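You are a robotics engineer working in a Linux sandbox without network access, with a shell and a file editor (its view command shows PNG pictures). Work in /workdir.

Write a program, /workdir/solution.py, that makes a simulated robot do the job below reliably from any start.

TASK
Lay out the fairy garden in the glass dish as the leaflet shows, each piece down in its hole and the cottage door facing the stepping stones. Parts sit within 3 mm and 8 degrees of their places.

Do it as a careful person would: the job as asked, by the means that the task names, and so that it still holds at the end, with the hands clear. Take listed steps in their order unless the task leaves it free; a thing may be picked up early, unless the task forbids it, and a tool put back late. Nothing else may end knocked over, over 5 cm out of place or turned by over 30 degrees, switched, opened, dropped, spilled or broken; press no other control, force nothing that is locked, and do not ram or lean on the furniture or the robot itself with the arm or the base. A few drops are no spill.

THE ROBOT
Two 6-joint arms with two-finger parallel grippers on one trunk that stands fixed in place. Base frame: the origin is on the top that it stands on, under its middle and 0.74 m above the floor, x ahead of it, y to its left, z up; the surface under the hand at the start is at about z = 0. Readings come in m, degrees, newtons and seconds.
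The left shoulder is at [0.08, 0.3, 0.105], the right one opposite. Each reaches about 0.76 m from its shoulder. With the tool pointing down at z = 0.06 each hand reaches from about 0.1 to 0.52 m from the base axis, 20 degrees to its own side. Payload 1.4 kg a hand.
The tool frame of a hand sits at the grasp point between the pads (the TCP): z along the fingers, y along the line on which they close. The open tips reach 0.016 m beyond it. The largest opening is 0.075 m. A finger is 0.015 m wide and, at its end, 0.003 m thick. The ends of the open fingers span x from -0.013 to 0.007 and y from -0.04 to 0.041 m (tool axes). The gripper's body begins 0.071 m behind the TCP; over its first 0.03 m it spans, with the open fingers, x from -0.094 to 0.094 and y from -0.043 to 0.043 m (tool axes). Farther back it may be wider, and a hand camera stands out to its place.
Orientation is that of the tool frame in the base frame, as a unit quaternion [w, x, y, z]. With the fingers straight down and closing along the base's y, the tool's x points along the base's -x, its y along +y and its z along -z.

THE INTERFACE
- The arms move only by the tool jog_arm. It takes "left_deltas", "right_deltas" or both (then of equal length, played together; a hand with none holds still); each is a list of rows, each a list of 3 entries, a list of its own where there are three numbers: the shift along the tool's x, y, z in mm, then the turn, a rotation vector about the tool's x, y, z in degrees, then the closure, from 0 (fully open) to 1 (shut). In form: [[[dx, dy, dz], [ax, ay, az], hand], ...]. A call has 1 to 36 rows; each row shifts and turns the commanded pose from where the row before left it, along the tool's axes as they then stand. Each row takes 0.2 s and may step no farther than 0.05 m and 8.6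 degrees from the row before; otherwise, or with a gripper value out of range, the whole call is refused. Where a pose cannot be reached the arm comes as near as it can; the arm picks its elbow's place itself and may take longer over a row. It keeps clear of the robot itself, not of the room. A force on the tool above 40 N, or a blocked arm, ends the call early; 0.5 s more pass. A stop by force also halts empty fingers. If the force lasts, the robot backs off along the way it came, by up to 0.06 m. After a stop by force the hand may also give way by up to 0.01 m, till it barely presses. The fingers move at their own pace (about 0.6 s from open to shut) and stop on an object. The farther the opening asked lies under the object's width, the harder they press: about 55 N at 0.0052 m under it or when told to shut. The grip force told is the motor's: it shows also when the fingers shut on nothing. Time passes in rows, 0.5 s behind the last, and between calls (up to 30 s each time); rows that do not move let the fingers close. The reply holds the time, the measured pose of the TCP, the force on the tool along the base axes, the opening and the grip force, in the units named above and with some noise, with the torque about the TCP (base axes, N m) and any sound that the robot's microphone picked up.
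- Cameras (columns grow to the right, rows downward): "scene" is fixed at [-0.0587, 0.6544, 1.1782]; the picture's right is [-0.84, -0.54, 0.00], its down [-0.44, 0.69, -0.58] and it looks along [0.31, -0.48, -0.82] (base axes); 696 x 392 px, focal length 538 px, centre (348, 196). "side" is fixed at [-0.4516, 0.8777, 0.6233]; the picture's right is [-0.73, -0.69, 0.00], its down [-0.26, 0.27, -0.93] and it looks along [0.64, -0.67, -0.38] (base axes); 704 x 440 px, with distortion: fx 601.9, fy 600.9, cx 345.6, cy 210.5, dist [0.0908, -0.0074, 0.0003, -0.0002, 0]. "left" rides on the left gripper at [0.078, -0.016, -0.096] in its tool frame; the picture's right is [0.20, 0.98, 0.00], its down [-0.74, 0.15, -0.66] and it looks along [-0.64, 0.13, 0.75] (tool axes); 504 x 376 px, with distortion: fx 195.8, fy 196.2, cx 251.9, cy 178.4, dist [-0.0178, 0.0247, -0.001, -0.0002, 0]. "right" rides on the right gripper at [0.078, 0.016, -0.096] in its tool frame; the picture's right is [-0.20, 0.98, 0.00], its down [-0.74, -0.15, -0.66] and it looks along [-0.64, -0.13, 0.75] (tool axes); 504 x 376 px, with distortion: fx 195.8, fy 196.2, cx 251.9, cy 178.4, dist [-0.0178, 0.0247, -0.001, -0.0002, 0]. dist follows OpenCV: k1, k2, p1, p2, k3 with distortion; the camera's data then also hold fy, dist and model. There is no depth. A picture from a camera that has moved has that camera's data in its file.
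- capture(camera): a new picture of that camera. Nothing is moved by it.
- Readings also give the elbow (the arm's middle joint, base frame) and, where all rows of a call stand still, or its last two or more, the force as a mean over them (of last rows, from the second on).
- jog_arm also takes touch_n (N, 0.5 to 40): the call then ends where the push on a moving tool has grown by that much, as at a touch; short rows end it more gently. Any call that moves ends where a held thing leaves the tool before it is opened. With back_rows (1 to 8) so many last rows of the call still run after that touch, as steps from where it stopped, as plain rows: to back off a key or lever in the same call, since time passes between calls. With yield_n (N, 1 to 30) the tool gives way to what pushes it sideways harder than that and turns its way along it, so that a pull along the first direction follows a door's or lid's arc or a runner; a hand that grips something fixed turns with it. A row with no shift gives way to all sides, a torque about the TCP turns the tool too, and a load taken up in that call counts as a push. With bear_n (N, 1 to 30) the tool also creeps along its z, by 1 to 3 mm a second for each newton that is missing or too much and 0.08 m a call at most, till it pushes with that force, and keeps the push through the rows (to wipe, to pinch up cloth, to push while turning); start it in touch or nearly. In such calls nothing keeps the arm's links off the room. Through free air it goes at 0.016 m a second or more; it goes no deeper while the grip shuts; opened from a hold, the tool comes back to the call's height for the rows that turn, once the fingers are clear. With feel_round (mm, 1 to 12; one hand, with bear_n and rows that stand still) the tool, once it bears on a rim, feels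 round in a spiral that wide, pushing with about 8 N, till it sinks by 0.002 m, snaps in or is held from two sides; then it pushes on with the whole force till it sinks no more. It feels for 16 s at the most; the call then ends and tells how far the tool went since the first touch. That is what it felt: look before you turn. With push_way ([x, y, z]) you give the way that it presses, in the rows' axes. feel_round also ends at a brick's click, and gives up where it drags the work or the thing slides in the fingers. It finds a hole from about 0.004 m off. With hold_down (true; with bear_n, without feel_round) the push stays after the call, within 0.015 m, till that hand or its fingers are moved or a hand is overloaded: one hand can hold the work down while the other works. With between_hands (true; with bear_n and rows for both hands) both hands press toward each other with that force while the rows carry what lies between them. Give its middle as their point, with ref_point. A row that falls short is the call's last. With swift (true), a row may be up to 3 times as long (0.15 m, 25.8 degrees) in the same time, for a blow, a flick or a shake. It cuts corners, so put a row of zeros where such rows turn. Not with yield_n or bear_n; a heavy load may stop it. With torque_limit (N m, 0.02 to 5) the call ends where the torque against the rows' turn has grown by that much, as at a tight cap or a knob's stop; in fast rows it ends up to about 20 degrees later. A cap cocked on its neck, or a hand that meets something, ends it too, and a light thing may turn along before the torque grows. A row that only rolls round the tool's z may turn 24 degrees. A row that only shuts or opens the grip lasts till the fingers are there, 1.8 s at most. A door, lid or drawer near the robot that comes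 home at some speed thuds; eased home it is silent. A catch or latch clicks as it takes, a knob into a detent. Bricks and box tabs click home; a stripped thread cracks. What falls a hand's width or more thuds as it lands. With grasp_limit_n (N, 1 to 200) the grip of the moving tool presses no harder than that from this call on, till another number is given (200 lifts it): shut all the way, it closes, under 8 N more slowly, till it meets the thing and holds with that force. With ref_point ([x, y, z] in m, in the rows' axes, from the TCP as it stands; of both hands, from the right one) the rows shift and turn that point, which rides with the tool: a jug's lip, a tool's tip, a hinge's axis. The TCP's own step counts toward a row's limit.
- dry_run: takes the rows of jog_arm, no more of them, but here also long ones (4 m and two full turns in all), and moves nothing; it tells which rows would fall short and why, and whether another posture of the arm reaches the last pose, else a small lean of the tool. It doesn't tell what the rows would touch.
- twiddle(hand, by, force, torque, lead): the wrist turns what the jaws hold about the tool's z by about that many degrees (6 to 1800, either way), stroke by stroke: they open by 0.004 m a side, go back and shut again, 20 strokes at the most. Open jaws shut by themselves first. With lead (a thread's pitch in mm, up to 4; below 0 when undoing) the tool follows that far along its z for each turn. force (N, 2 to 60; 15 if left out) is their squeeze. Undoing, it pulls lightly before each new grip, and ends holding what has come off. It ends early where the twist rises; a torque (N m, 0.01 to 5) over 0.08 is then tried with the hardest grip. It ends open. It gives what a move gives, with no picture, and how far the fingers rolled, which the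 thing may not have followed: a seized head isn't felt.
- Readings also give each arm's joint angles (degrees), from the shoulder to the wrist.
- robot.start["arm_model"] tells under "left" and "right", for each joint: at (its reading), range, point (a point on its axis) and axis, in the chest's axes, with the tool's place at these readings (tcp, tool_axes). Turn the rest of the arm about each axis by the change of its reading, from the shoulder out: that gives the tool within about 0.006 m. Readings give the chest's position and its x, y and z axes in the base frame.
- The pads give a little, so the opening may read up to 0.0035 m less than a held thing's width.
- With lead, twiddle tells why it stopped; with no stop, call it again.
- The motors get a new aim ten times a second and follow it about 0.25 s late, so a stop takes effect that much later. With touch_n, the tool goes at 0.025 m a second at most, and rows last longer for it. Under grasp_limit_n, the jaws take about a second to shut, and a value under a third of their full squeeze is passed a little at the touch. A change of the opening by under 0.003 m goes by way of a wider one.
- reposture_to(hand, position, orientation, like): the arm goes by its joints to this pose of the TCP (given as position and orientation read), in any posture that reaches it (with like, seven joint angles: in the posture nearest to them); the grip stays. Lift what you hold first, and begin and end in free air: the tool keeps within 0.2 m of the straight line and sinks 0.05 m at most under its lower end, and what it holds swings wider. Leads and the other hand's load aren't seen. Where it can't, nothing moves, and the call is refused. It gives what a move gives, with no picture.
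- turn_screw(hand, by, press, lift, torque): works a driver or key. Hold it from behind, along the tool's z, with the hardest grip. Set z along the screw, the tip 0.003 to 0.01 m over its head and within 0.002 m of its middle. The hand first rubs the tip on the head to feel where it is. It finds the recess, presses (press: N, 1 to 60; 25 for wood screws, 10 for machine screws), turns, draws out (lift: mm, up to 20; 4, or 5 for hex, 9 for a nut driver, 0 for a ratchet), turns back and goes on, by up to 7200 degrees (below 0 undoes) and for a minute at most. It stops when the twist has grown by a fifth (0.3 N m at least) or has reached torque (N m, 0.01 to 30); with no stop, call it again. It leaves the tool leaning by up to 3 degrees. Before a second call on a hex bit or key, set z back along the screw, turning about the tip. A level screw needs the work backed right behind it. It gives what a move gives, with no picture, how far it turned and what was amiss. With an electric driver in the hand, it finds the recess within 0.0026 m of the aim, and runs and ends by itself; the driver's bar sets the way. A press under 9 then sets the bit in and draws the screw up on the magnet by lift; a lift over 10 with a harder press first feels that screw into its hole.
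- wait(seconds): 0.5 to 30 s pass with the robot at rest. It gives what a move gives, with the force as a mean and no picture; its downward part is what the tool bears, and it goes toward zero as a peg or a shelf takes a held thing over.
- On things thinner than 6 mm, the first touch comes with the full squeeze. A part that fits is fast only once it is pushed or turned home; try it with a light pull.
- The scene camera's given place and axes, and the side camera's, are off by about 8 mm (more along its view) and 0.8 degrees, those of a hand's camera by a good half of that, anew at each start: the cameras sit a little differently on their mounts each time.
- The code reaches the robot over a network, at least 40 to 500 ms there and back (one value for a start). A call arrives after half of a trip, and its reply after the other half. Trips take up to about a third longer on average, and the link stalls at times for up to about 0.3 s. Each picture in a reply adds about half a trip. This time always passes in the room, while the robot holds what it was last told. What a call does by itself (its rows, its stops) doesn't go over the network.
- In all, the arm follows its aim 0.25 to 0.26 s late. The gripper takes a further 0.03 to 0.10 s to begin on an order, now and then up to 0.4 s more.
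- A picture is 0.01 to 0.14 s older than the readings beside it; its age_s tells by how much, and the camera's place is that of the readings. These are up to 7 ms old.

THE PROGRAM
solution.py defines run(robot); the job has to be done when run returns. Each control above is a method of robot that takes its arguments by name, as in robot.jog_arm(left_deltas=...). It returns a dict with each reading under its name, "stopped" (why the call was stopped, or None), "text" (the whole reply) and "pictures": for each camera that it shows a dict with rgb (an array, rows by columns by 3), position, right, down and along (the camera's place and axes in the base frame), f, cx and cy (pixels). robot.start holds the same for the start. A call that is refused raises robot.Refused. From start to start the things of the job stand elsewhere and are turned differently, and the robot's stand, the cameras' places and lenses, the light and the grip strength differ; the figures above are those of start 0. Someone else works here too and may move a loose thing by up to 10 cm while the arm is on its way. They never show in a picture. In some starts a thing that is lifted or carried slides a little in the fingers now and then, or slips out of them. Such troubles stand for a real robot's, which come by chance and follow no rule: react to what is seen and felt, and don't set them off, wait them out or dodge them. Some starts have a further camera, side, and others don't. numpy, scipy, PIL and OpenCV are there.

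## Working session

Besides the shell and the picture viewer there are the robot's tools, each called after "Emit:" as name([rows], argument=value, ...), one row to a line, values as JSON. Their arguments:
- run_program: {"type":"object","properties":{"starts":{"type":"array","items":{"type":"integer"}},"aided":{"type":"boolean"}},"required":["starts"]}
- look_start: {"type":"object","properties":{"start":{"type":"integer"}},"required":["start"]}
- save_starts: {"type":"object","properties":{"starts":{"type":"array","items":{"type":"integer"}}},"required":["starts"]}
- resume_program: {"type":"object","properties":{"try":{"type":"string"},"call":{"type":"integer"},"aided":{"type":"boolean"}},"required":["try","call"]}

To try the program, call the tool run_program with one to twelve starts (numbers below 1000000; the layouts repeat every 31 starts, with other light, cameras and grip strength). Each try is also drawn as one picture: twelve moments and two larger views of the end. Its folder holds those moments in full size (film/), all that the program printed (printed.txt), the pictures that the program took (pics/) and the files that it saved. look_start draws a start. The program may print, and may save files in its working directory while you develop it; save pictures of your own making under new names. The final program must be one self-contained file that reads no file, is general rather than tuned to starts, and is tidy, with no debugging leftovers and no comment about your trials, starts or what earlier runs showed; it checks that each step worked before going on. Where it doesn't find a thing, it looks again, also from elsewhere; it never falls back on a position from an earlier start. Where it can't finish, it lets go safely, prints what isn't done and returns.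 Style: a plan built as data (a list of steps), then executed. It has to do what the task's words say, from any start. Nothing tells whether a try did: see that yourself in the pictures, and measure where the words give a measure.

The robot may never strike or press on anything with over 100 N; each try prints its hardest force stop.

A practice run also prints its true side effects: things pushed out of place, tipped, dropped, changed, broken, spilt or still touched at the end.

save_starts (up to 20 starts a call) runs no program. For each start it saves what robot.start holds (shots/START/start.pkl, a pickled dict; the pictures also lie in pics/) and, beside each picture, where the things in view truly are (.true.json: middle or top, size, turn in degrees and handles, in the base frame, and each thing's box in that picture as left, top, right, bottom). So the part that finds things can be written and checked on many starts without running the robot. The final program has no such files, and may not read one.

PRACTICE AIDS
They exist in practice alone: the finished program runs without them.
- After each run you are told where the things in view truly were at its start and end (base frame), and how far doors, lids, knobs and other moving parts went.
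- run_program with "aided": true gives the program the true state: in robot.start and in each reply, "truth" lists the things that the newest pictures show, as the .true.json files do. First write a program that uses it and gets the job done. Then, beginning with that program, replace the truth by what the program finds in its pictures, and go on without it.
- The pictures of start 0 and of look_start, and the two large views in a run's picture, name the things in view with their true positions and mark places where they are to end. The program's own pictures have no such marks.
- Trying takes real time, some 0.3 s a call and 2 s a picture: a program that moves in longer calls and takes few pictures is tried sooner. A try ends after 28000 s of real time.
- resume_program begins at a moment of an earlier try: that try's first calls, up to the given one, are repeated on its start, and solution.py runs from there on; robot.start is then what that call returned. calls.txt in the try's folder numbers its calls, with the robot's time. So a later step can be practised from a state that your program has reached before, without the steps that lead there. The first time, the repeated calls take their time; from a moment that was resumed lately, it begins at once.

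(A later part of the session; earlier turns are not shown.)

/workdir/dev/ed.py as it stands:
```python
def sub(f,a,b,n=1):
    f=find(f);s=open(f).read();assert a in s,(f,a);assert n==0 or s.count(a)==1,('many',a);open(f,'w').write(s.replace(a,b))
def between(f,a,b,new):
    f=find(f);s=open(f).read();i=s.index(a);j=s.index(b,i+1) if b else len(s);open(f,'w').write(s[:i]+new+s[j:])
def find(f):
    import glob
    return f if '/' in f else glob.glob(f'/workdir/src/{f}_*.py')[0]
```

```bash
cat /tmp/bash_jobs.1000/86ac0703ab97/stdout | tail -40; cat /tmp/bash_jobs.1000/86ac0703ab97/stderr | tail; cd /workdir; wc -l src/p*.py; ls runs | tail -5; cat dev/_e.py; cat dev/_t.py
```

```text
      1 Setback with the stone: the left arm stopped: the stone slipped out.
      5 Setback: the cottage slipped out of the fingers.
      1 Setback: the pond slipped out of the fingers.
      1 Setback: the stone slipped out of the fingers.
040_start193 66 t0 s713 84/76 53/44 80/60 57/57 | 66 t0 s691 82/64 53/37 79/50 55/46 | 66 t0 s659 79/63 78/48 73/49 83/61 | 66 t0 s554 58/41 55/29 33/20 53/33 | 66 t0 s479 28/26 24/17 17/14 22/18 | 66 t0 s370 57/39 68/35 44/26 59/35 | 66 t0 s353 52/35 65/33 45/26 60/36 | 66 t0 s340 68/62 68/48 47/38 65/54 | 66 t0 s321 53/36 62/33 41/25 57/35 | 66 t0 s804 95/37 94/26 94/26 95/37 | 153 t0 s949 84/54 89/44 87/35 90/53 | 156 t0 s1192 85/43 85/41 81/39 84/42 | 169 t1 s1338 86/41 86/34 86/34 86/41 | 172 t0 s1339 86/42 86/34 86/34 86/42 | 178 t0 s1346 86/42 86/34 86/34 86/42 | 185 t0 s1098 91/40 94/31 90/30 92/41 | 188 t0 s1136 85/46 91/34 76/32 92/46 | 245 t89 s895 69/36 74/39 65/39 82/36 | 245 t89 s832 67/28 58/29 57/23 46/23 | 245 t89 s785 36/21 52/27 54/27 49/28 | 245 t89 s675 46/23 57/30 51/30 60/25 | 245 t89 s784 57/25 39/17 74/26 34/18 | 275 t90 s1225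 95/35 56/25 94/35 56/25 | 277 t90 s1468 95/34 57/25 94/34 57/25 | 325 t90 s1454 58/37 39/23 76/39 34/24 | 327 t90 s1525 60/36 33/21 75/37 28/20 | 353 t90 s849 57/35 78/36 74/39 61/34 | 355 t90 s920 49/32 77/37 64/35 59/35 | 411 t90 s1298 40/24 66/28 55/29 57/29 | 413 t90 s1573 36/22 58/25 49/25 48/25 | 563 t90 s1154 90/32 71/32 71/32 83/30 | 565 t90 s1378 87/29 72/29 72/29 78/26 | 578 t90 s1524 75/30 65/32 69/34 76/30 | 580 t90 s1524 79/32 66/32 70/34 79/32 | 587 t90 s1271 78/32 68/34 69/34 75/31 | 594 t90 s1168 49/35 67/36 61/37 52/34 | 596 t90 s1314 50/25 72/28 67/26 52/26 | 606 t1 s1341 54/23 82/26 82/26 54/23 | 608 t1 s1341 57/25 87/27 87/27 57/25 | 615 t0 s1072 59/29 82/31 82/31 59/29 | 618 t0 s998 43/26 81/35 79/40 60/32 | 620 t0 s1226 40/23 74/31 73/36 57/30 | 630 t1 s1360 30/17 53/21 55/26 48/24 | 632 t1 s1358 29/15 44/16 50/21 40/19 | 640 t0 s1099 38/20 64/23 59/25 49/22 | 643 t0 s1159 34/19 53/22 47/23 42/22
039_start146 66 t0 s464 73/53 41/29 71/43 44/36 | 66 t0 s424 49/30 67/32 49/27 61/34 | 66 t0 s374 70/50 48/34 72/44 48/38 | 66 t0 s371 63/47 71/41 56/37 69/46 | 66 t0 s486 69/35 42/20 67/29 44/25 | 66 t0 s316 58/36 42/26 62/33 41/28 | 66 t0 s478 56/28 37/19 53/24 38/22 | 66 t0 s338 61/40 68/34 61/35 65/38 | 66 t0 s389 55/28 67/28 54/24 65/31 | 164 t0 s1274 73/39 39/20 72/31 41/25 | 166 t0 s1375 64/33 34/17 66/28 37/22 | 264 t91 s443 54/54 60/46 45/39 52/48 | 264 t91 s430 52/44 61/39 44/33 52/40 | 264 t91 s388 40/29 52/29 37/23 40/27 | 264 t91 s369 55/54 65/49 47/40 58/51 | 264 t91 s359 42/35 56/37 40/30 53/39 | 264 t91 s352 45/45 55/42 41/36 49/45 | 264 t91 s332 37/26 52/28 37/23 47/31 | 280 t89 s856 73/40 75/35 52/29 75/35 | 280 t90 s842 59/43 58/32 38/24 54/35 | 280 t90 s824 56/41 60/33 41/27 55/35 | 280 t90 s825 62/40 62/29 41/23 56/32 | 296 t91 s854 61/43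 63/34 39/24 54/34 | 296 t91 s826 57/41 62/34 43/27 55/35 | 296 t91 s828 54/39 59/33 43/27 53/35 | 380 t91 s420 58/58 67/52 51/45 61/54 | 380 t90 s410 43/34 54/32 40/27 47/33 | 380 t91 s341 34/21 50/24 34/19 49/27 | 380 t90 s303 45/46 56/45 42/39 56/51 | 380 t91 s386 57/55 64/44 49/39 58/50 | 380 t91 s351 59/35 61/29 44/26 64/30 | 380 t91 s333 51/32 63/35 52/30 55/34
039_start150 66 t0 s702 74/44 67/32 68/33 68/41 | 66 t0 s649 52/37 29/20 47/28 32/25 | 66 t0 s517 61/41 60/31 44/26 62/37 | 66 t0 s724 80/58 74/40 75/40 72/52 | 66 t0 s403 56/37 59/29 46/26 65/39 | 66 t0 s362 59/36 33/20 60/31 34/23 | 66 t0 s336 60/50 36/30 62/44 35/33 | 66 t0 s316 54/33 28/17 53/28 31/22 | 66 t0 s783 60/28 26/11 45/16 31/16 | 162 t0 s966 76/42 70/28 67/30 78/40 | 165 t0 s1247 78/43 78/31 69/31 83/42 | 202 t0 s910 78/54 78/39 55/32 81/50 | 202 t0 s856 68/50 71/40 64/40 73/49 | 202 t0 s723 78/47 46/27 74/38 47/31 | 202 t0 s713 55/34 33/20 57/30 32/22 | 202 t0 s500 57/38 58/30 39/23 59/36 | 202 t0 s396 52/34 57/29 43/24 64/38 | 205 t0 s986 75/43 77/32 57/27 81/43 | 207 t0 s1260 78/45 79/33 57/27 79/41 | 217 t1 s1360 63/34 76/28 52/23 67/33 | 220 t1 s1350 64/35 78/29 53/23 67/33 | 222 t0 s1345 66/36 77/28 56/24 69/33 | 229 t0 s1051 73/37 86/29 61/25 81/37 | 232 t1 s1210 62/31 52/19 50/18 45/22
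   169 src/p1_geometry.py
   168 src/p2_shapes.py
   110 src/p2b_kit.py
   238 src/p3_vision.py
   129 src/p4_belief.py
   420 src/p5_world.py
   425 src/p6_hand.py
   155 src/p7_routes.py
   404 src/p8_gardener.py
    36 src/p9_plan.py
  2254 total
040_start201
041_start193
042_start193
043_start193
044_start193
from ed import *
sub('p1','''def joint_room(joints):''','''def stretch(joints):
    """How much more the elbow must turn to move the hand outwards than it must when bent square."""
    return 1 / np.sin(np.clip(joints[..., 2] - STRAIGHT, 8 * DEG, 90 * DEG))


def joint_room(joints):''')
sub('p1','''    elbow = bend + np.arctan2(0.06, 0.245)
''','''    elbow = bend + STRAIGHT
''')
sub('p1','''LINK_MASSES =''','''STRAIGHT = np.arctan2(0.06, 0.245)  # the elbow's angle at full reach
LINK_MASSES =''')
sub('p6','''    ROW_SHIFT, ROW_TURN, ROWS = 40 * MM, 8 * DEG, 36
''','''    ROW_SHIFT, ROW_TURN, ROWS = 40 * MM, 8 * DEG, 36
    ROW_STRETCH = 0.12  # an arm that is nearly straight strays far from its readings unless it bends slowly
''')
sub('p6','''            path += list(joints[1:])
''','''            for start, end in itertools.pairwise(joints):
                path += list(np.linspace(start, end, 2 + int(abs(stretch(end) - stretch(start)) / self.ROW_STRETCH))[1:])
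''')
sub('p7','np.interp(elbow, (26, 40, 68), (2, 0.5, 0))','np.interp(elbow, (26, 36, 45, 68), (5, 1.5, 0.5, 0))')
from at import *
np.set_printoptions(precision=2,suppress=True)
for run,stop in (('040_start193',645),('039_start146',380),('039_start150',260)):
    m=sys.modules['used']=types.ModuleType('used');exec(compile(open(f'/workdir/runs/{run}/used.py').read(),'used','exec'),m.__dict__)
    R=Replay(run,stop);m._R[0]=R;so=sys.stdout;f=m.World.check_facing;out=[]
    def w(p,c,bl):
        D=np.diag(spread(1.5,1.5,1.5,1.5)**2);C=shift(c.shape.centre)
        F=[p.match(c.shape,c.pose@C@turn(a,np.pi*k)@inverse(C),D,bl) for a,k in ((0,0),(0,1),(1,1),(2,1))]
        out.append(f"{R.n} t{c.tilt/DEG:.0f} s{p.scale(c.centre):.0f} "+' '.join(f'{x.score*100:.0f}/{x.evidence*10:.0f}' if x else '-' for x in F));return f(p,c,bl)
    m.World.check_facing=staticmethod(w)
    try:
        with contextlib.redirect_stdout(io.StringIO()): m._run(R)
    except End: pass
    print(run,' | '.join(out))
```

```bash
cd /workdir; cat src/p5*.py
```

```text
# ----------------------------------------------------------------------------- the world

CELL = 4 * MM
TABLE = np.stack(np.meshgrid(np.arange(-0.08, 0.72, CELL), np.arange(-0.8, 1.02, CELL), [0], indexing="ij"), -1)[:, :, 0]
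IN_REACH = (TABLE[..., X] > -0.03) & (length(abs(TABLE[..., :2]) - SHOULDER["left"][:2]) < 0.72)
# Scores of a fit: under MISSING a thing is not there, from FOUND on it is, and from SURE on beyond doubt.
MISSING, FOUND, SURE = 0.12, 0.25, 0.42
IN_SLOT = spread(0.5, 1.2, 0.8, 0.2)
Verdict = namedtuple("Verdict", "score evidence pose")
# Where a piece is to go: its pose within `base` (None is the table), and how deep it sinks in there.
# Only the places where pieces are to stay have a name.
Goal = namedtuple("Goal", "name base local depth")


def goal_pose(goal):
    return goal.base.pose @ goal.local if goal.base else goal.local


class Thing(Frame):
    """A thing on the table. It is `known` while its place is, and has a `seat` once it is set into its hole."""

    def __init__(self, belief, name):
        super().__init__(belief, None, np.eye(4), np.zeros(6))
        self.name, self.kind, self.shape = name, KINDS[name], KINDS[name].shape
        self.scale = Scale(belief, 0.35 * MM * self.shape.rough / self.shape.radius)
        self.known, self.ever_seen, self.seat = False, False, None
        self.false_leads, self.vain_searches = [], 0

    @property
    def centre(self):
        return self.centre_at(self.pose)

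    def centre_at(self, pose):
        return apply(pose, self.shape.centre[None])[0]

    @property
    def tilt(self):
        return np.arccos(np.clip(self.pose[Z, Z], -1, 1))

    @property
    def held(self):
        return isinstance(self.parent, Tool)

    @property
    def home(self):
        """Whether it stands straight and all the way down in its seat."""
        if not (self.known and self.seat):
            return False
        miss = change(self.seat.local, self.local) / min(self.shape.rough, 1.5)
        return (length(miss[:2]) < 6 * DEG and (abs(miss[Z]) < 7 * DEG or not self.kind.yaws)
                and length(miss[3:5]) < 4 * MM and miss[5] < min(0.5 * self.seat.depth, 5 * MM))

    @property
    def freedom(self):
        """How far it may have shifted between two looks, in its parent's axes."""
        spin, lean = bool(self.kind.yaws), 8 / self.shape.rough
        if self.held:
            return np.array([0.4 * lean * DEG, lean * DEG, 3 * DEG * spin, 3 * MM, 0.3 * MM, 4 * MM])
        if self.seat:
            return spread(lean, 3 * spin, 1.5, 3)
        if self.parent:
            return spread(0, 0, 3, 0)
        if self.tilt > 2 * DEG or self.pose[Z, 3] > 0.03:
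            return spread(8, 8, 5, 1.5)
        return spread(0, spin * 0.2 / self.shape.radius, 5, 0)

    def gap(self, points):
        """About how far each point lies outside the thing."""
        local = apply(inverse(self.pose), points)
        return np.min([(local @ solid.planes[:, :3].T + solid.planes[:, 3]).max(1) for solid in self.shape.solids], 0)

    def slack(self, pose):
        """How far a resting pose that was guessed from a mosaic may be off."""
        across = 4 + 40 * self.shape.radius
        if pose[Z, 3] > 0.04:
            return spread(8, 10, across, 4)
        if pose[Z, Z] < 0.99:
            return spread(8, 10, across, 1)
        return spread(0.05, 7 if self.kind.yaws else 0, across, 0.1)

    def misses_at(self, pose):
        """How often it was sought in vain at that pose."""
        return sum(length(self.centre_at(pose) - lead) < 0.015 for lead in self.false_leads)

    def call_in_question(self):
        self.known = False
        self.false_leads.append(self.centre)

    def put(self, pose, deviations, parent=None, seat=None):
        self.parent, self.local, self.seat = parent, pose, seat
        self.known = self.ever_seen = True
        if self.name in PLANTS:
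            self.shape = plant_shape(self.name, seat.depth / MM if seat else 0)
        self.loosen(deviations, keep=0)


class World:
    """All that the robot knows of the table, and how it learns more from pictures."""

    def __init__(self, names):
        self.belief = Belief()
        self.dish, self.holder = Thing(self.belief, "dish"), Thing(self.belief, "holder")
        self.leaflets = [Thing(self.belief, "leaflet") for _ in range(2)]
        self.pieces = [Thing(self.belief, name) for name in sorted(names, key=list(KINDS).index)]
        self.things = [self.dish, self.holder, *self.leaflets, *self.pieces]
        self.clutter = np.zeros(TABLE.shape[:2], bool)
        self.table_end = 0.34  # how far to the left the table is known to go

    @property
    def wall(self):
        """How far ahead the room is free: the leaflets stand in front of the wall."""
        return max(min((leaflet.centre[X] for leaflet in self.leaflets if leaflet.known), default=0) + 0.13, 0.68)

    def others(self, thing):
        return [other for other in self.things if other.known and other is not thing]

    def seat(self, name):
        if name in HOLES:
            x, y, depth = HOLES[name][:3]
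            return Goal(name, self.dish, shift(np.array([x, y, SOIL - depth]) * MM), depth * MM)
        base, height, depth = MOUNTS[name]
        return Goal(name, next(piece for piece in self.pieces if piece.name == base), shift(height * MM * UP), depth * MM)

    def free_slots(self, fence):
        """The slots, of the holder and of the dish, in which no other fence stands."""
        slots = [Goal(None, self.holder, slot, 9 * MM) for slot in HOLDER_SLOTS]
        slots += [self.seat(name)._replace(name=None) for name in HOLES if "fence" in name]
        return [slot for slot in slots if slot.base.known and not self.taken(fence, goal_pose(slot))]

    def riders(self, piece):
        """The pieces that sit on a piece, from the bottom up."""
        return [rider for other in self.pieces if other.parent is piece for rider in (other, *self.riders(other))]

    def blockers(self, picture, thing, pose):
        """The things that may hide a thing at that pose."""
        sight = thing.centre_at(pose) - picture.eye
        hiding = []
        for other in self.others(thing):
            offset = other.centre - picture.eye
            aside = offset - sight * np.clip(offset @ sight / (sight @ sight), 0, 1)
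            if length(aside) < other.shape.radius + thing.shape.radius:
                hiding.append((other.shape, other.pose))
        return hiding

    def support(self, points, thing):
        """Height of the surface on which a piece would stand at these points."""
        height = np.zeros(points.shape[:-1])
        for base in (self.holder, self.dish):
            if base.known and thing in self.pieces:
                size = base.shape.corners.max(0)
                height[(abs(apply(inverse(base.pose), points))[..., :2] < size[:2]).all(-1)] = size[Z]
        return height

    def observe(self, picture, thing, still=False, weight=1.0):
        """Look for a thing about where it is believed to be, and learn from it if it shows.

        Unless it is taken to be `still`, a shifted pose competes with the believed one.
        Returns the score of the fit, or None if the thing is out of sight.
        """
        picture.refresh()
        if thing is self.dish:
            thing.shape = dish_shape(frozenset(piece.seat.name for piece in self.pieces if piece.seat))
        jacobian, nearer = self.belief.relation(thing, picture.camera)[0], picture.eye - thing.centre
        jacobian[3:, thing.scale.slots] = nearer[:, None]
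        expected, doubt = shift(thing.scale.excess * nearer) @ thing.pose, jacobian @ self.belief.covariance @ jacobian.T
        loose = jacobian[:, thing.slots] * thing.freedom
        wide = doubt + loose @ loose.T
        blockers = self.blockers(picture, thing, thing.pose)
        fit = picture.match(thing.shape, expected, doubt, blockers)
        if fit is None or fit.shown < (0.06 if thing is self.dish else 0.25):
            return None
        if not still and fit.shown > 0.25:
            other, margin = picture.match(thing.shape, expected, wide, blockers), 1 + 0.12 * min(thing.shape.rough, 1.5)
            fit = other if other and other.evidence > margin * fit.evidence and other.score > margin * fit.score else fit
        if fit.score >= FOUND:
            # A held piece always shows the same side, so the error of its apparent size does not average out.
            information, pull = (weight * part for part in tempered(fit, picture, thing.shape, 1.2 if thing.held else 0.25))
            shifted = surprise(doubt, information, pull) > surprise(wide, information, pull) + 4
            if shifted and (weight < 1 or not still): log("    shifted", thing.name, surprise(doubt, information, pull) - surprise(wide, information, pull), weight, change(thing.pose, fit.pose) / spread(1, 1, 1, 1))  # DEV
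            if shifted and not still:
                thing.loosen(thing.freedom)
            if not shifted or weight == 1:
                self.belief.correct(jacobian, information, pull)
                if thing.name == "cottage":
                    self.check_facing(picture, thing, blockers)
        return fit.score

    def feel(self, piece, base, excess):
        """Learn from a touch that a held piece is that much lower than believed over its base."""
        information = np.diag([0, 0, 0, 0, 0, (0.8 * MM) ** -2])
        self.belief.correct(self.belief.relation(piece, base)[0], information, -excess * information[5])

    def review(self, picture, centre, skip):
        """Take the dish and the pieces round a point as landmarks; pieces that are plainly gone are no longer known."""
        if self.dish not in skip:
            self.observe(picture, self.dish, still=True, weight=0.7)
        for piece in self.pieces:
            if piece.known and piece not in skip and length(piece.centre - centre) < 0.13:
                score = self.observe(picture, piece, still=True, weight=0.3)
                if score is not None and score < MISSING and not piece.seat and self.share(picture, piece, piece.pose) > 0.9:
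                    log("    gone", piece.name, score, versus(piece))  # DEV
                    piece.known = False

    @staticmethod
    def check_facing(picture, cottage, blockers):
        """Turn the cottage round in the belief, if a picture shows wall in place of its door or a door on its back."""
        door = subset(cottage.shape.spots, cottage.shape.spots.paint == PAINT_INDEX["blue"])
        for angle in (0, np.pi):
            pose = cottage.pose @ turn(Z, angle)
            points = apply(pose, door.point)
            head_on = unit(picture.eye - points[0]) @ pose[:3, :3] @ door.face[0]
            if head_on * picture.scale(points[0]) > 280 and picture.sees(points, blockers).mean() > 0.7:
                blue, cream = (picture.sample(picture.paint(paint), picture.project(points)).mean()
                               for paint in ("blue", "cream"))
                if blue > 25 if angle else blue < 5 and cream > 40:
                    log("    flipped", blue, cream)  # DEV
                    cottage.local = cottage.local @ turn(Z, np.pi)
                return

    def share(self, picture, thing, pose):
        """How much of a thing at that pose is in a picture's sight."""
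        points = apply(pose, thing.shape.spots.point[::3])
        return picture.sees(points, self.blockers(picture, thing, pose)).mean() if picture.sees(points).any() else 0.0

    def views(self, pictures, thing, pose):
        """The pictures that should show a thing at that pose, the best first."""
        rated = []
        for picture in pictures:
            size = picture.scale(origin(pose))
            share = self.share(picture, thing, pose) if size * thing.shape.radius > 5 and size > 280 else 0
            rated += [(size * share ** 2, picture)] * int(share > 0.35)
        return [picture for _, picture in sorted(rated, key=lambda pair: -pair[0])]

    @staticmethod
    def mosaic(pictures, paint, heights):
        """A map of the table: how much of a paint the pictures show at these heights."""
        points = (TABLE + np.multiply.outer(heights, UP)).astype(np.float32)
        total, weights = 0.0, 0.02
        for picture in pictures:
            pixels = picture.project(points)
            weight = picture.sample(picture.clear, pixels) * np.minimum(picture.scale(points) / 600, 1) ** 3
            total = total + weight * picture.sample(picture.paint(paint), pixels) / 100
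            weights = weights + weight
        return (total / weights).astype(np.float32)

    def guesses(self, pictures, thing, rest):
        """Where a mosaic suggests the thing, resting that way: a list of poses for each spot."""
        paint, height, size = thing.kind.mark
        rest = raised(rest, -apply(rest, thing.shape.corners)[:, Z].min())
        mark = apply(rest, UP[None] * height * MM)[0]
        floor = self.support(TABLE, thing)
        mosaic = self.mosaic(pictures, paint, floor + mark[Z])
        for other in self.others(thing):
            if other.name == "leaflet" or other.kind.mark[0] == paint:
                cv2.fillConvexPoly(mosaic, cv2.convexHull(cell_of(apply(other.pose, other.shape.corners))[:, ::-1].copy()), 0)
        if np.isscalar(size):
            inner, outer = (cv2.GaussianBlur(mosaic, (0, 0), k * size * MM / CELL) for k in (0.55, 1.3))
            merit, facing = inner - outer, 0 * mosaic
            yaws = np.arange(0, 360, 20) if rest[Z, Z] < 0.99 else np.arange(0, 360 / len(thing.kind.yaws), 18) if thing.kind.yaws else [0]
        else:
            angles = np.arange(-90, 90, 5) if len(size) == 2 else np.arange(-20, 21, 4)
            merits = np.array([cv2.filter2D(mosaic, -1, stencil(size, angle), borderType=cv2.BORDER_CONSTANT) for angle in angles])
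            merit, facing, yaws = merits.max(0), angles[merits.argmax(0)], [0, 180][:len(size)]
        merit = merit / (1 + 8 * self.astray(thing, TABLE))
        peaks = np.argwhere((merit == cv2.dilate(merit, np.ones((7, 7)))) & (merit > max(0.03, 0.3 * merit[IN_REACH].max())) & IN_REACH)
        peaks = sorted(map(tuple, peaks), key=lambda peak: -merit[peak])[:10 if paint == "light" else 5]
        return [shift(TABLE[peak] + floor[peak] * UP) @ turn(Z, (facing[peak] + np.array(yaws)) * DEG)
                @ shift(mark * (-1, -1, 0)) @ rest for peak in peaks]

    def weigh(self, pictures, thing, poses):
        """The best of the poses at one spot, and how well the pictures agree on it."""
        views = self.views(pictures, thing, poses[0])[:4]
        if not views:
            return Verdict(0.0, 0.0, poses[0])
        blockers = [self.blockers(view, thing, poses[0]) for view in views]
        doubts = [self.belief.relation(view.camera, self.dish if self.dish.known else None, origin(poses[0]))[1] for view in views]
        slack = np.diag(thing.slack(poses[0]) ** 2)

        def promise(pose):
            return sum(max([merit for merit, _ in view.scan(thing.shape, pose, doubt + slack, hiding)], default=0)
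                       for view, doubt, hiding in list(zip(views, doubts, blockers))[:2])

        results = []
        for pose in sorted(poses, key=promise)[-3:] if len(poses) > 3 else poses:
            scores, left = [], slack
            for view, doubt, hiding in zip(views, doubts, blockers):
                fit = view.match(thing.shape, pose, doubt + left, hiding)
                scores.append(fit[:2] if fit else (0.0, 0.0))
                if fit and fit.score > FOUND:
                    information, pull = tempered(fit, view, thing.shape)
                    gain = left @ np.linalg.inv(np.eye(6) + information @ (doubt + left))
                    pose, left = nudged(pose, gain @ pull), left - gain @ information @ left
            results.append(Verdict(*np.mean(sorted(scores)[-3:], 0) * (1 - 0.3 / len(views) ** 2), pose))
        return max(results, key=lambda verdict: verdict.evidence)

    def find(self, pictures, thing, least, fallen):
        """Search the pictures for a thing, wherever it may be."""
        rests = [turn(X, x * DEG) @ turn(Y, y * DEG) for x, y in ((0, 0), *(thing.kind.tips if fallen else ()))]
        found = [self.weigh(pictures, thing, poses) for rest in rests for poses in self.guesses(pictures, thing, rest)]
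        found = [verdict._replace(score=verdict.score - self.suspicion(thing, verdict.pose)) for verdict in found]
        found = [verdict for verdict in found if verdict.score >= least
                 and not self.taken(thing, verdict.pose) and self.steady(thing, verdict.pose)]
        log("find", thing.name, [(round(float(s), 2), round(float(e), 2), *(origin(p) * 1000).round().astype(int).tolist(), int(np.arccos(min(p[2, 2], 1)) / DEG)) for s, e, p in sorted(found, key=lambda r: -r[0])[:4]])  # DEV
        if not found:
            return

        # The spot is the likeliest one near where the thing was; a thing mostly stands upright.
        def likelihood(verdict):
            away = length(thing.centre_at(verdict.pose) - (thing if thing.ever_seen else self.dish).centre)
            return verdict.score - 0.2 * away - 0.05 * (verdict.pose[Z, Z] < 0.9)

        spot = thing.centre_at(max(found, key=likelihood).pose)
        there = [verdict for verdict in found if length(thing.centre_at(verdict.pose) - spot) < 0.03]
        pose = max(there, key=lambda verdict: verdict.evidence * (1.15 if verdict.pose[Z, Z] > 0.999 else 1)).pose
        thing.put(pose, thing.slack(pose))
        self.study(pictures, thing)

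    def astray(self, thing, points):
        """How much farther from the dish these points are than a piece of its kit is likely to lie."""
        return np.maximum(length(points - self.dish.centre) - 0.52, 0) * (thing in self.pieces)

    def suspicion(self, thing, pose):
        """What to take off the score of a find. Many pale things pass for a stone, above all for one on its side."""
        return (0.07 * thing.misses_at(pose) + 0.1 * (thing.name == "stone") * (1 + (pose[Z, Z] < 0.9))
                + self.astray(thing, origin(pose)))

    def taken(self, thing, pose):
        """Whether a piece at that pose would run into something else."""
        centre = thing.centre_at(pose)
        return thing in self.pieces and any(
            length(other.centre - centre) < 0.5 * (other.shape.radius + thing.shape.radius) if other in self.pieces
            else other.gap(centre[None])[0] < (5 * MM if other in self.leaflets else -6 * MM)
            for other in self.others(thing))

    def steady(self, thing, pose):
        """Whether a thing could rest like that, by itself or leaning on another."""
        corners = apply(pose, thing.shape.corners)
        feet = corners[corners[:, Z] < corners[:, Z].min() + 5 * MM, :2].astype(np.float32)
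        centre = thing.centre_at(pose)[:2]
        return (cv2.pointPolygonTest(cv2.convexHull(feet / MM), tuple(centre / MM), True) > -1.5
                or any(other.gap(corners).min() < 5 * MM for other in self.others(thing)))

    def study(self, pictures, thing):
        """Learn a thing's pose from pictures in which it stood still; returns the best score."""
        scores = [self.observe(picture, thing, still=True) for picture in self.views(pictures, thing, thing.pose)[:10]]
        return max(filter(None, scores), default=0)

    def find_fence(self, pictures, fence):
        for slot in self.free_slots(fence):
            if self.stands_at(pictures, fence, goal_pose(slot), 13 * MM):
                fence.put(slot.local, IN_SLOT, slot.base)
                self.study(pictures, fence)
                return

    def stands_at(self, pictures, thing, pose, tolerance):
        verdict = self.weigh(pictures, thing, [pose])
        log("    stands", thing.name, verdict.score, (origin(verdict.pose) - origin(pose)) / MM)  # DEV
        return verdict.score >= FOUND and length(origin(verdict.pose) - origin(pose)) < tolerance

    def take_stock(self, pictures, least):
        """Find all that is not known: where it was, else standing, else fallen over."""
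        for fallen in (False, True):
            for thing in self.things:
                if thing.known or fallen and not thing.kind.tips:
                    continue
                for picture in pictures:
                    picture.refresh()
                if thing.seat and self.stands_at(pictures, thing, thing.pose, 7 * MM):
                    thing.known = True
                    for picture in self.views(pictures, thing, thing.pose)[:3]:
                        self.observe(picture, thing)
                elif thing.name == "fence":
                    self.find_fence(pictures, thing)
                if not thing.known:
                    top_heavy = "toadstool" in thing.name
                    self.find(pictures, thing, least, fallen or top_heavy or thing.ever_seen)

    def map_clutter(self, pictures):
        """Note the wooden things that are no part of this job."""
        wood = self.mosaic(pictures, "wood", np.full(TABLE.shape[:2], 22 * MM))
        for thing in self.others(None):
            outline = cv2.convexHull(cell_of(apply(thing.pose, thing.shape.corners))[:, ::-1].copy())
            cv2.fillConvexPoly(wood, outline, 0)
            cv2.polylines(wood, [outline], True, 0, 5)
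        solid = cv2.morphologyEx((cv2.GaussianBlur(wood, (0, 0), 2) > 0.35).astype(np.uint8), cv2.MORPH_CLOSE, np.ones((9, 9)))
        self.clutter = cv2.morphologyEx(solid, cv2.MORPH_OPEN, np.ones((7, 7))) > 0


def cell_of(points, cell=CELL):
    return ((points[..., :2] - TABLE[0, 0, :2]) / cell).round().astype(np.int32)


@lru_cache(maxsize=None)
def stencil(size, angle):
    """A filter for a rectangle with these half sides, or for the foot of a sheet that wide."""
    reach = np.arange(-60, 61) * CELL
    x, y, _ = apply(turn(Z, -angle * DEG), grid(reach, reach, [0])).T.reshape(3, len(reach), -1) / MM
    if len(size) == 2:
        outside = np.maximum(abs(x) - size[0], abs(y) - size[1])
    else:
        outside = np.where(x < 60, np.maximum(-x, abs(y) - size[0]), np.inf)
    inner, border = outside < 0, (outside > 0) & (outside < 30)
    return (inner / inner.sum() - border / border.sum()).astype(np.float32)


def tempered(fit, picture, shape, blur=0.25):
    """A fit's information, less what the model's faults take from it, and a blur (px) of the apparent size."""
    centre = apply(fit.pose, shape.centre[None])[0]
    sight, scale = centre - picture.eye, picture.scale(centre)
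    size = shape.radius * scale / shape.rough
    noise = block_diag(np.eye(3) * (0.4 / size) ** 2,
                       np.eye(3) * (0.2 * shape.rough / scale) ** 2 + np.outer(sight, sight) * (blur / size) ** 2)
    shrink = np.linalg.inv(np.eye(6) + fit.information @ noise)
    return shrink @ fit.information, shrink @ fit.pull


def surprise(doubt, information, pull):
    """The negative log likelihood of a measurement under a prior, but for a constant."""
    widening = np.eye(6) + information @ doubt
    return 0.5 * (np.linalg.slogdet(widening)[1] - pull @ doubt @ np.linalg.solve(widening, pull))
```

```bash
cd /workdir; cat src/p8*.py src/p9*.py
```

```text
# --------------------------------------------------------------------------------- skills

# Stances (swing, radius, height, tilt, roll) high above everything, from which a hand sees its side.
SURVEY = ((0, 0.2, 0.165, 2, 0), (-5, 0.25, 0.17, 5, 70), (35, 0.22, 0.165, 3, 100), (60, 0.2, 0.165, 2, 15),
          (75, 0.32, 0.21, 17, -15), (40, 0.3, 0.2, 12, 70), (30, 0.33, 0.21, 17, 10), (0, 0.33, 0.2, 15, -10),
          (-35, 0.33, 0.21, 17, 10), (-65, 0.2, 0.165, 2, 15), (-90, 0.18, 0.16, 3, 80), (-82, 0.19, 0.16, 3, -60),
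          (-70, 0.3, 0.2, 12, -10), (-40, 0.3, 0.2, 12, -70), (0, 0.24, 0.17, 5, -100))
PARKED = (25, 0.22, 0.24, 20, 0)
# Points of the dish that the last check looks at, and from which side.
INSPECTION = ((-60, -20, 215), (-50, 10, 150), (0, -10, 270), (60, -20, 325), (50, 10, 30))
# Where a piece is offered to its hole, one try after the other, in units of the hole's play.
OFFERS = np.vstack([np.zeros((3, 3)), ring(1.1, 0, count=3), -ring(1.1, 0, count=3), ring(2.1, 0, count=9)])


def persist(action, *arguments, tries=3):
    """Run an action until it ends without a setback; returns whether it did."""
    for _ in range(tries):
        try:
            action(*arguments)
            return True
        except Setback as setback:
            print(f"Setback: {setback}.")
    return False


class Gardener:
    """Carries out the steps of a plan with both hands."""

    def __init__(self, robot, plan):
        self.robot, self.plan = robot, plan
        self.world = World([step.piece for step in plan])
        self.hands = [Hand(robot, self.world, side) for side in SHOULDER]
        self.cameras = {name: Frame(self.world.belief, None, camera_pose(data), spread(0.5, 0.5, 7, 7))
                        for name, data in robot.start["pictures"].items() if name not in SHOULDER}
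        self.surveys = 0
        self.route = None  # that of the piece taken last
        self.tight = False  # whether the piece at hand can only be had from close to other things
        self.retry = False  # whether a failed delivery may be tried again with the same grasp

    def terrain(self, *without):
        return Terrain(self.world, without, self.tight)

    def park(self, busy=None):
        for hand in self.hands:
            parked = hand.stance(*PARKED)
            if hand is not busy and abs(hand.aim - parked).max() > DEG:
                hand.travel(parked, self.terrain())

    # --- looking

    def overview(self):
        return [Picture(self.robot.capture(camera=name)["pictures"][name], camera) for name, camera in self.cameras.items()]

    def survey(self):
        """Look over the whole table, from other stances each time."""
        for hand in self.hands:
            hand.drive(hand.aloft(hand.joints, 0.17), hand.stance(*PARKED))
        pictures = self.overview()
        variation = np.array([8, 0, 0, 0, 20]) * np.sin(2 * self.surveys)
        self.surveys += 1
        for hand in self.hands:
            for stance in SURVEY:
                hand.drive(*[hand.stance(*(stance + variation))] * 2)
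                pictures.append(hand.look())
                hand.see_fingers(pictures[-1])
            hand.drive(hand.stance(*PARKED))
        self.world.take_stock(pictures, FOUND)
        self.world.map_clutter(pictures)

    def views(self, point, bearings, distance, hands):
        """Pictures of a point from about these sides, by whichever hand gets there best; none where no hand does."""
        for bearing in bearings:
            terrain = self.terrain()
            (cost, joints), hand = min(((hand.vantage(point, bearing, distance, terrain), hand) for hand in hands),
                                       key=lambda option: option[0][0])
            if np.isfinite(cost):
                self.park(hand)
                if persist(hand.travel, joints, terrain, tries=1):
                    yield hand.look()

    def search(self, thing):
        """Look for a thing round its last place, and then everywhere."""
        print(f"Looking for the {thing.name}.")
        if thing.parent is self.world.holder:
            thing.parent.known = False
        if thing.ever_seen:
            bearings = (np.array([180, 90, 270, 0]) + 35 * len(thing.false_leads[1:])) * DEG
            pictures = list(self.views(thing.centre, bearings, 0.24, self.hands))
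            self.park()
            self.world.take_stock(pictures + self.overview(), SURE)
        if not thing.known and self.surveys < 8:
            self.survey()
        thing.vain_searches = 0 if thing.known else thing.vain_searches + 1
        log("  searched", thing.name, thing.known, versus(thing))  # DEV

    # --- taking

    @staticmethod
    def above(hand, pose, line, distances=(0.065, 0.05, 0.04, 0.03)):
        """Joints back from a pose along a line, at the first of the distances that is within easy reach."""
        options = hand.tool.joints_for(raised(pose, np.array(distances), unit(line)))
        return options[np.argmax(np.minimum(joint_room(options), 3 * DEG) + 0.1 * np.minimum(options[:, 2], 36 * DEG)
                                 + 5 * np.minimum(hand.clearance(options, hand.width), 12 * MM))]

    def sight(self, hand, piece):
        """Look at the piece that the hand is about to take, and at its neighbours.

        If a search has already confirmed it after a miss, the fingers will tell whether it is there.
        """
        picture, before = hand.look(), piece.pose
        score = self.world.observe(picture, piece)
        log("  sight", piece.name, score, change(before, piece.pose) / spread(1, 1, 1, 1), versus(piece))  # DEV
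        if (score or 0) < FOUND and not piece.misses_at(piece.pose):
            piece.call_in_question()
            raise Setback(f"the {piece.name} is not where it was")
        self.world.review(picture, piece.centre, [piece])
        if not near(before, piece.pose, 9 * MM, 12 * DEG):
            raise Setback(f"the {piece.name} stands otherwise than it seemed")

    def fetch(self, piece, route):
        hand, line, hold = route.hand, route.grasp.approach, inverse(piece.pose) @ route.grasp.pose
        self.park(hand)
        hand.travel(self.above(hand, route.grasp.pose, line), self.terrain(), route.grasp.opening)
        hand.approach = line
        hand.tool.age()
        self.sight(hand, piece)
        hand.hover(raised(piece.pose @ hold, 20 * MM, line), PAD, 3 * MM)
        self.sight(hand, piece)
        level = (piece.pose @ hold)[Z, 3]
        for _ in range(3):
            hand.hover(raised(piece.pose @ hold, 7 * MM, unit(line)), PAD, 1.2 * MM)
            hand.sink(level, 8 * MM)
            log("   down", _, change(hand.pose, piece.pose @ hold) / spread(1, 1, 1, 1), versus(piece))  # DEV
            if hand.pose[Z, 3] > level - 1.1 * MM:
                break
        if hand.pose[Z, 3] > level + 4 * MM:
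            raise hand.balk(hand.pose, f"does not get down to the {piece.name}")
        hand.relax()
        hand.pinch()
        if not max(route.width - 6 * MM, 1.5 * MM) < hand.width < route.width + 4 * MM:
            log("   width", hand.width / MM)  # DEV
            hand.jaws(open_for(route.width))
            piece.call_in_question()
            raise hand.balk(hand.pose, f"did not close on the {piece.name}")
        piece.put(between_pads(inverse(hand.pose) @ piece.pose, hold), piece.freedom * 0, hand.tool)
        piece.loosen(np.array([1 * DEG, 2 * DEG, 0.7 * DEG * bool(piece.kind.yaws), 1 * MM, 0.6 * MM, 0.8 * MM]))
        hand.load, hand.grip = piece, hand.width
        self.world.table_end = max(self.world.table_end, piece.centre[Y])
        self.route, self.retry = route._replace(grasp=route.grasp._replace(pose=hand.pose)), True
        log("   held", hand.width / MM, change(inverse(hold), piece.local) / spread(1, 1, 1, 1), versus(piece))  # DEV
        hand.rise(34 * MM)

    # --- placing

    def watch(self, hand, piece, goal, still):
        """Look at a held piece and at what it is to go into. Unless it is taken to be `still`, it may have slid."""
        picture = hand.look()
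        before = piece.local  # DEV
        piece.loosen(0.1 * piece.freedom)
        held = self.world.observe(picture, piece, still)
        base = self.world.observe(picture, goal.base) if goal.base else None
        self.world.review(picture, piece.centre, [piece, goal.base])
        log("  watch", np.array([held, base], float) * 100, change(before, piece.local) / spread(1, 1, 1, 1), versus(piece, goal.base))  # DEV
        if base is not None and base < MISSING:
            goal.base.known = False
            raise Setback(f"the {goal.base.name} is not where it was")

    def bring(self, hand, piece, goal):
        """Carry a held piece over its goal; returns the goal, turned the way that suits the hand."""
        for _ in range(3):
            terrain = self.terrain()
            poses, costs = releases(hand, piece.kind, inverse(piece.local)[None], hand.width, goal, terrain)
            if not np.isfinite(costs.min()):
                raise Setback(f"the {piece.name} can't be set down the way it is held")
            planned = poses[costs.argmin(), 0]
            goal = goal._replace(local=goal.local @ inverse(goal_pose(goal)) @ planned @ piece.local)
            hand.travel(self.above(hand, raised(planned, goal.depth), UP, (0.03, 0.022, 0.016, 0.012)), terrain)
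            self.watch(hand, piece, goal, still=hand.grip < 6 * MM)  # a flat piece shows only its edge, which tells little
            if near(planned, goal_pose(goal) @ inverse(piece.local), 8 * MM, 5 * DEG):
                return goal
        raise Setback(f"the {piece.name} keeps shifting in the fingers")

    def insert(self, hand, piece, goal):
        """Offer a held piece to its hole until it sinks in, and push it home; returns the goal as it was met."""
        def target(height):
            return shift(offer - drift + (goal.depth + height) * UP) @ goal_pose(goal) @ inverse(piece.local)

        play = {"chimney": 1.1, "fence": 1.3}.get(piece.name, 2) * MM
        drift = np.zeros(3)  # how the hand veers on its way down
        for count, offer in enumerate(OFFERS * play):
            if count in (0, 2, 9):
                goal = self.bring(hand, piece, goal)
            if count < 3 or count % 2:
                hand.hover(target(6 * MM), origin(piece.local), 3 * MM)
                self.watch(hand, piece, goal, still=True)
            hand.hover(target(4 * MM), origin(piece.local), 0.45 * play)
            rim = target(0)[Z, 3]
            reach = min(goal.depth, apply(target(-goal.depth), TIPS)[:, Z].min() - goal_pose(goal)[Z, 3])
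            for _ in range(2):
                hand.sink(rim - goal.depth - 12 * MM, 8 * MM)
                sunk = rim - hand.pose[Z, 3]
                log("   landed", count, "%.1f of %.1f" % (sunk / MM, reach / MM), change(piece.pose, goal_pose(goal)) / spread(1, 1, 1, 1), hand.force, versus(piece, goal.base))  # DEV
                if goal.depth == 0 and sunk > 10 * MM:
                    hand.rise(40 * MM)
                    raise hand.balk(hand.pose, f"feels no table under the {piece.name}")
                if goal.depth == 0 or sunk > max(0.6 * reach, 2 * MM):
                    return goal
                if sunk < 2.5 * MM:
                    break
            drift += 0.35 * (origin(piece.pose) - origin(goal_pose(goal)) - offer).clip(-3 * MM, 3 * MM) * (1, 1, 0)
            self.world.feel(piece, goal.base, -np.clip(sunk, -4 * MM, 3 * MM))
            hand.rise(14 * MM + max(sunk, 0))
        self.retry = False
        raise hand.balk(hand.pose, f"does not get the {piece.name} into its hole")

    def let_go(self, hand):
        hand.relax()
        terrain = self.terrain()
        openings = [min(hand.width + extra * MM, WIDE_OPEN) for extra in (24, 16, 10, 6)]
        rooms = [min(hand.room(hand.joints[None], terrain, opening, laden=False)[0], 3) for opening in openings]
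        hand.load.put(hand.pose @ hand.load.local, spread(2, 3, 2, 2))
        hand.load = None
        hand.jaws(openings[np.argmax(rooms)])

    def verify(self, hand, piece):
        """Look at a piece that the hand has set down; at one in its seat, from two sides."""
        side = np.cross(origin(hand.camera.pose) - piece.centre, UP)
        side *= np.sign(side @ -self.world.dish.pose[:3, Y])
        bearings = [np.arctan2(side[Y], side[X])] if piece.seat else []
        scores = []
        for picture in itertools.chain([hand.look()], self.views(piece.centre, bearings, 0.17, [hand])):
            self.world.observe(picture, self.world.dish)
            scores.append(self.world.observe(picture, piece))
            log("  verify", scores[-1], piece.home, change(piece.seat.local, piece.local) / spread(1, 1, 1, 1) if piece.seat else "", versus(piece, piece.parent))  # DEV
        piece.known = min((score for score in scores if score is not None), default=0) >= FOUND

    def deliver(self, hand, goal):
        piece = hand.load
        try:
            goal = self.insert(hand, piece, goal)
            self.let_go(hand)
        finally:
            # Whether let go or slipped out, a piece that left the hand over its goal is first sought there.
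            if not hand.load and length((piece.centre - piece.centre_at(goal_pose(goal)))[:2]) < 0.015:
                known = piece.known
                doubt = spread(1, 1.2, 0.8, 0.8) if goal.name else IN_SLOT if goal.base else spread(0.05, 3, 1.5, 0.1)
                piece.put(goal.local, doubt, goal.base, goal if goal.name else None)
                piece.known = known
        hand.rise(45 * MM)
        self.verify(hand, piece)

    def stopovers(self, piece):
        """Places where a piece can stand and wait for a new grasp."""
        if piece.name == "fence":
            return self.world.free_slots(piece)
        return free_places(piece, self.terrain(piece), np.eye(4))

    def put_aside(self, hand):
        """Stand a held piece on a free place, or else leave it where it was taken."""
        piece, terrain = hand.load, self.terrain()
        goals = self.stopovers(piece)
        costs = [releases(hand, piece.kind, inverse(piece.local)[None], hand.width, goal, terrain)[1].min()
                 + 10 * length(origin(goal_pose(goal)) - piece.centre) for goal in goals]
        if np.isfinite(costs).any():
            persist(self.deliver, hand, goals[np.argmin(costs)], tries=1)
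        if hand.load:
            pose, line = self.route.grasp.pose, self.route.grasp.approach
            hand.travel(self.above(hand, pose, line), terrain)
            hand.approach = line
            hand.hover(raised(pose, 12 * MM, line), PAD, 2 * MM)
            hand.sink(pose[Z, 3], 6 * MM)
            self.let_go(hand)
            piece.known = False
            hand.rise(45 * MM)

    # --- steps

    def piece_for(self, step):
        """The piece that a step is about; of twins, the one on the same side as the step's hole."""
        pieces = [piece for piece in self.world.pieces if piece.name == step.piece]
        seated = {piece.seat.name: piece for piece in pieces if piece.seat}
        if step.seat in seated:
            return seated[step.seat]
        loose = sorted((piece for piece in pieces if not piece.seat), key=lambda piece: piece.centre[Y])
        steps = sorted((other for other in self.plan if other.piece == step.piece and other.seat not in seated),
                       key=lambda other: goal_pose(self.world.seat(other.seat))[Y, 3])
        return loose[steps.index(step)]

    def steps(self):
        """The plan's steps. Of the fences, the one with the longer way goes first: it may stop over in the other's hole."""
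        def way(step):
            return length(origin(goal_pose(self.world.seat(step.seat))) - self.world.holder.centre)

        fences = sorted((step for step in self.plan if step.piece == "fence"), key=way)
        return [fences.pop() if step.piece == "fence" else step for step in self.plan]

    def done(self, step):
        return self.piece_for(step).home

    def ready(self, goal):
        """Whether what a goal builds on is in its place, for all that is known."""
        return goal.base is self.world.dish or goal.base.home or not goal.base.known

    def way_aside(self, piece, point, terrain):
        """The best route that takes a piece to a free place well away from a point."""
        places = [place for place in self.stopovers(piece) if length(origin(goal_pose(place)) - point) > 0.125]
        routes = direct_routes(self.hands, piece.kind, piece.pose, places, terrain)
        return min(routes, key=lambda route: route.cost, default=NO_ROUTE)

    def next_move(self, piece, goal):
        """What to move next, and how: the piece itself, or one of the fewest others that keep the hands from it."""
        def route_without(others):
            terrain = self.terrain(piece, *others)
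            if self.ready(goal):
                return plan_route(self.hands, piece, goal, terrain, self.stopovers)
            return self.way_aside(piece, piece.centre, terrain)

        def distance(other):
            return min(length(other.centre - point) for point in (piece.centre, origin(goal_pose(goal))))

        in_the_way = self.world.riders(piece)
        if not in_the_way:
            self.tight = False
            route = route_without([])
            if route.cost > 20:
                self.tight = True
                bolder = route_without([])
                self.tight = bolder.cost + 5 < route.cost
                route = bolder if self.tight else route
            if route.hand:
                return piece, route
            crowd = [other for other in self.world.others(piece) if other in self.world.pieces and distance(other) < 0.12]
            crowd.sort(key=lambda other: (other.home, distance(other)))
            in_the_way = crowd if crowd and route_without(crowd).hand else []
            for spared in in_the_way[::-1]:
                rest = [other for other in in_the_way if other is not spared]
                in_the_way = rest if rest and route_without(rest).hand else in_the_way
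        for other in in_the_way:
            top = [other, *self.world.riders(other)][-1]
            route = self.way_aside(top, piece.centre, self.terrain(top))
            if route.hand:
                return top, route
        if piece.misses_at(piece.pose) < 3:
            piece.call_in_question()
        raise Setback(f"no hand can take the {piece.name} where it lies")

    def advance(self, piece, goal):
        """Take a piece one leg of the way to its goal."""
        for thing in (self.world.dish, *self.world.pieces):
            needed = thing in (piece, goal.base, self.world.dish)
            if not thing.known and (thing.vain_searches < 6 if needed else self.surveys < 3):
                self.search(thing)
            if needed and not thing.known:
                raise Setback(f"the {thing.name} is nowhere to be seen")
        if self.route and self.route.hand.load:
            if self.retry:
                self.retry = False
                self.deliver(self.route.hand, self.route.goal)
            else:
                self.put_aside(self.route.hand)
        elif not piece.home:
            if piece.centre[X] < 0.18:  # near the trunk, a hand left over the dish would bar the other's way
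                self.park()
            piece, route = self.next_move(piece, goal)
            log("ROUTE", piece.name, route.hand.side, "cost %.1f tilt %.0f width %.0f" % (route.cost, np.arccos(-route.grasp.pose[2, 2] * .99999) / DEG, route.width / MM), route.goal.name, route.hand.tool.joints_for(route.grasp.pose) / DEG)  # DEV
            self.fetch(piece, route)
            self.deliver(route.hand, route.goal)

    def place(self, step):
        """Carry out a step. While what it builds on is not ready, its piece is only taken off the dish."""
        piece, goal = self.piece_for(step), self.world.seat(step.seat)
        for _ in range(12):
            if piece.home or not self.ready(goal) and self.world.support(piece.centre[None], piece)[0] < SOIL * MM:
                return
            if not persist(self.advance, piece, goal, tries=1) and not piece.known and piece.vain_searches > 2:
                return

    def inspect(self):
        """Look at the whole garden from several sides, and again at each piece that leaves a doubt."""
        def look_at(point, *bearings):
            facing = np.arctan2(dish.pose[Y, X], dish.pose[X, X])
            for picture in self.views(point, facing + np.array(bearings) * DEG, 0.19, self.hands):
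                self.world.observe(picture, dish)
                for seated in scores:
                    score = self.world.observe(picture, seated) if length(seated.centre - point) < 0.1 else None
                    scores[seated] += [] if score is None else [score]

        dish = self.world.dish
        scores = {piece: [] for piece in self.world.pieces if piece.seat}
        for x, y, bearing in INSPECTION if scores else ():
            look_at(apply(dish.pose, np.array([[x, y, SOIL + 15]]) * MM)[0], bearing)
        for piece in scores:
            if not piece.home or max(scores[piece], default=0) < FOUND:
                look_at(piece.centre, 240, 0, 120)
            if scores[piece]:
                piece.known = max(scores[piece]) >= FOUND
            log("  inspect", piece.name, piece.home, len(scores[piece]), change(piece.seat.local, piece.local) / spread(1, 1, 1, 1), versus(piece, piece.parent))  # DEV

    def withdraw(self):
        """Set down whatever is still held and take the hands clear."""
        for hand in self.hands:
            if hand.load:
                self.put_aside(hand)
        self.park()
# ----------------------------------------------------------------------------------- plan

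Step = namedtuple("Step", "piece seat")
PLAN = [
    Step("pond", "pond"),
    Step("stone", "door stone"),
    Step("stone", "gate stone"),
    Step("cottage", "cottage"),
    Step("roof", "cottage top"),
    Step("chimney", "roof peg"),
    Step("yellow toadstool", "right toadstool"),
    Step("red toadstool", "left toadstool"),
    Step("red toadstool", "front toadstool"),
    Step("fern", "left fern"),
    Step("fern", "right fern"),
    Step("moss", "moss"),
    Step("fence", "left fence"),
    Step("fence", "right fence"),
]


def run(robot):
    gardener = Gardener(robot, PLAN)
    persist(gardener.survey)
    work(gardener)  # DEV
def work(gardener):  # DEV
    for _ in range(3):
        for step in gardener.steps():
            gardener.place(step)
        persist(gardener.inspect)
        if all(map(gardener.done, PLAN)):
            break
    persist(gardener.withdraw)
    for step in PLAN:
        if not gardener.done(step):
            print(f"Not done: the {step.piece} is not in its place ({step.seat}).")
```

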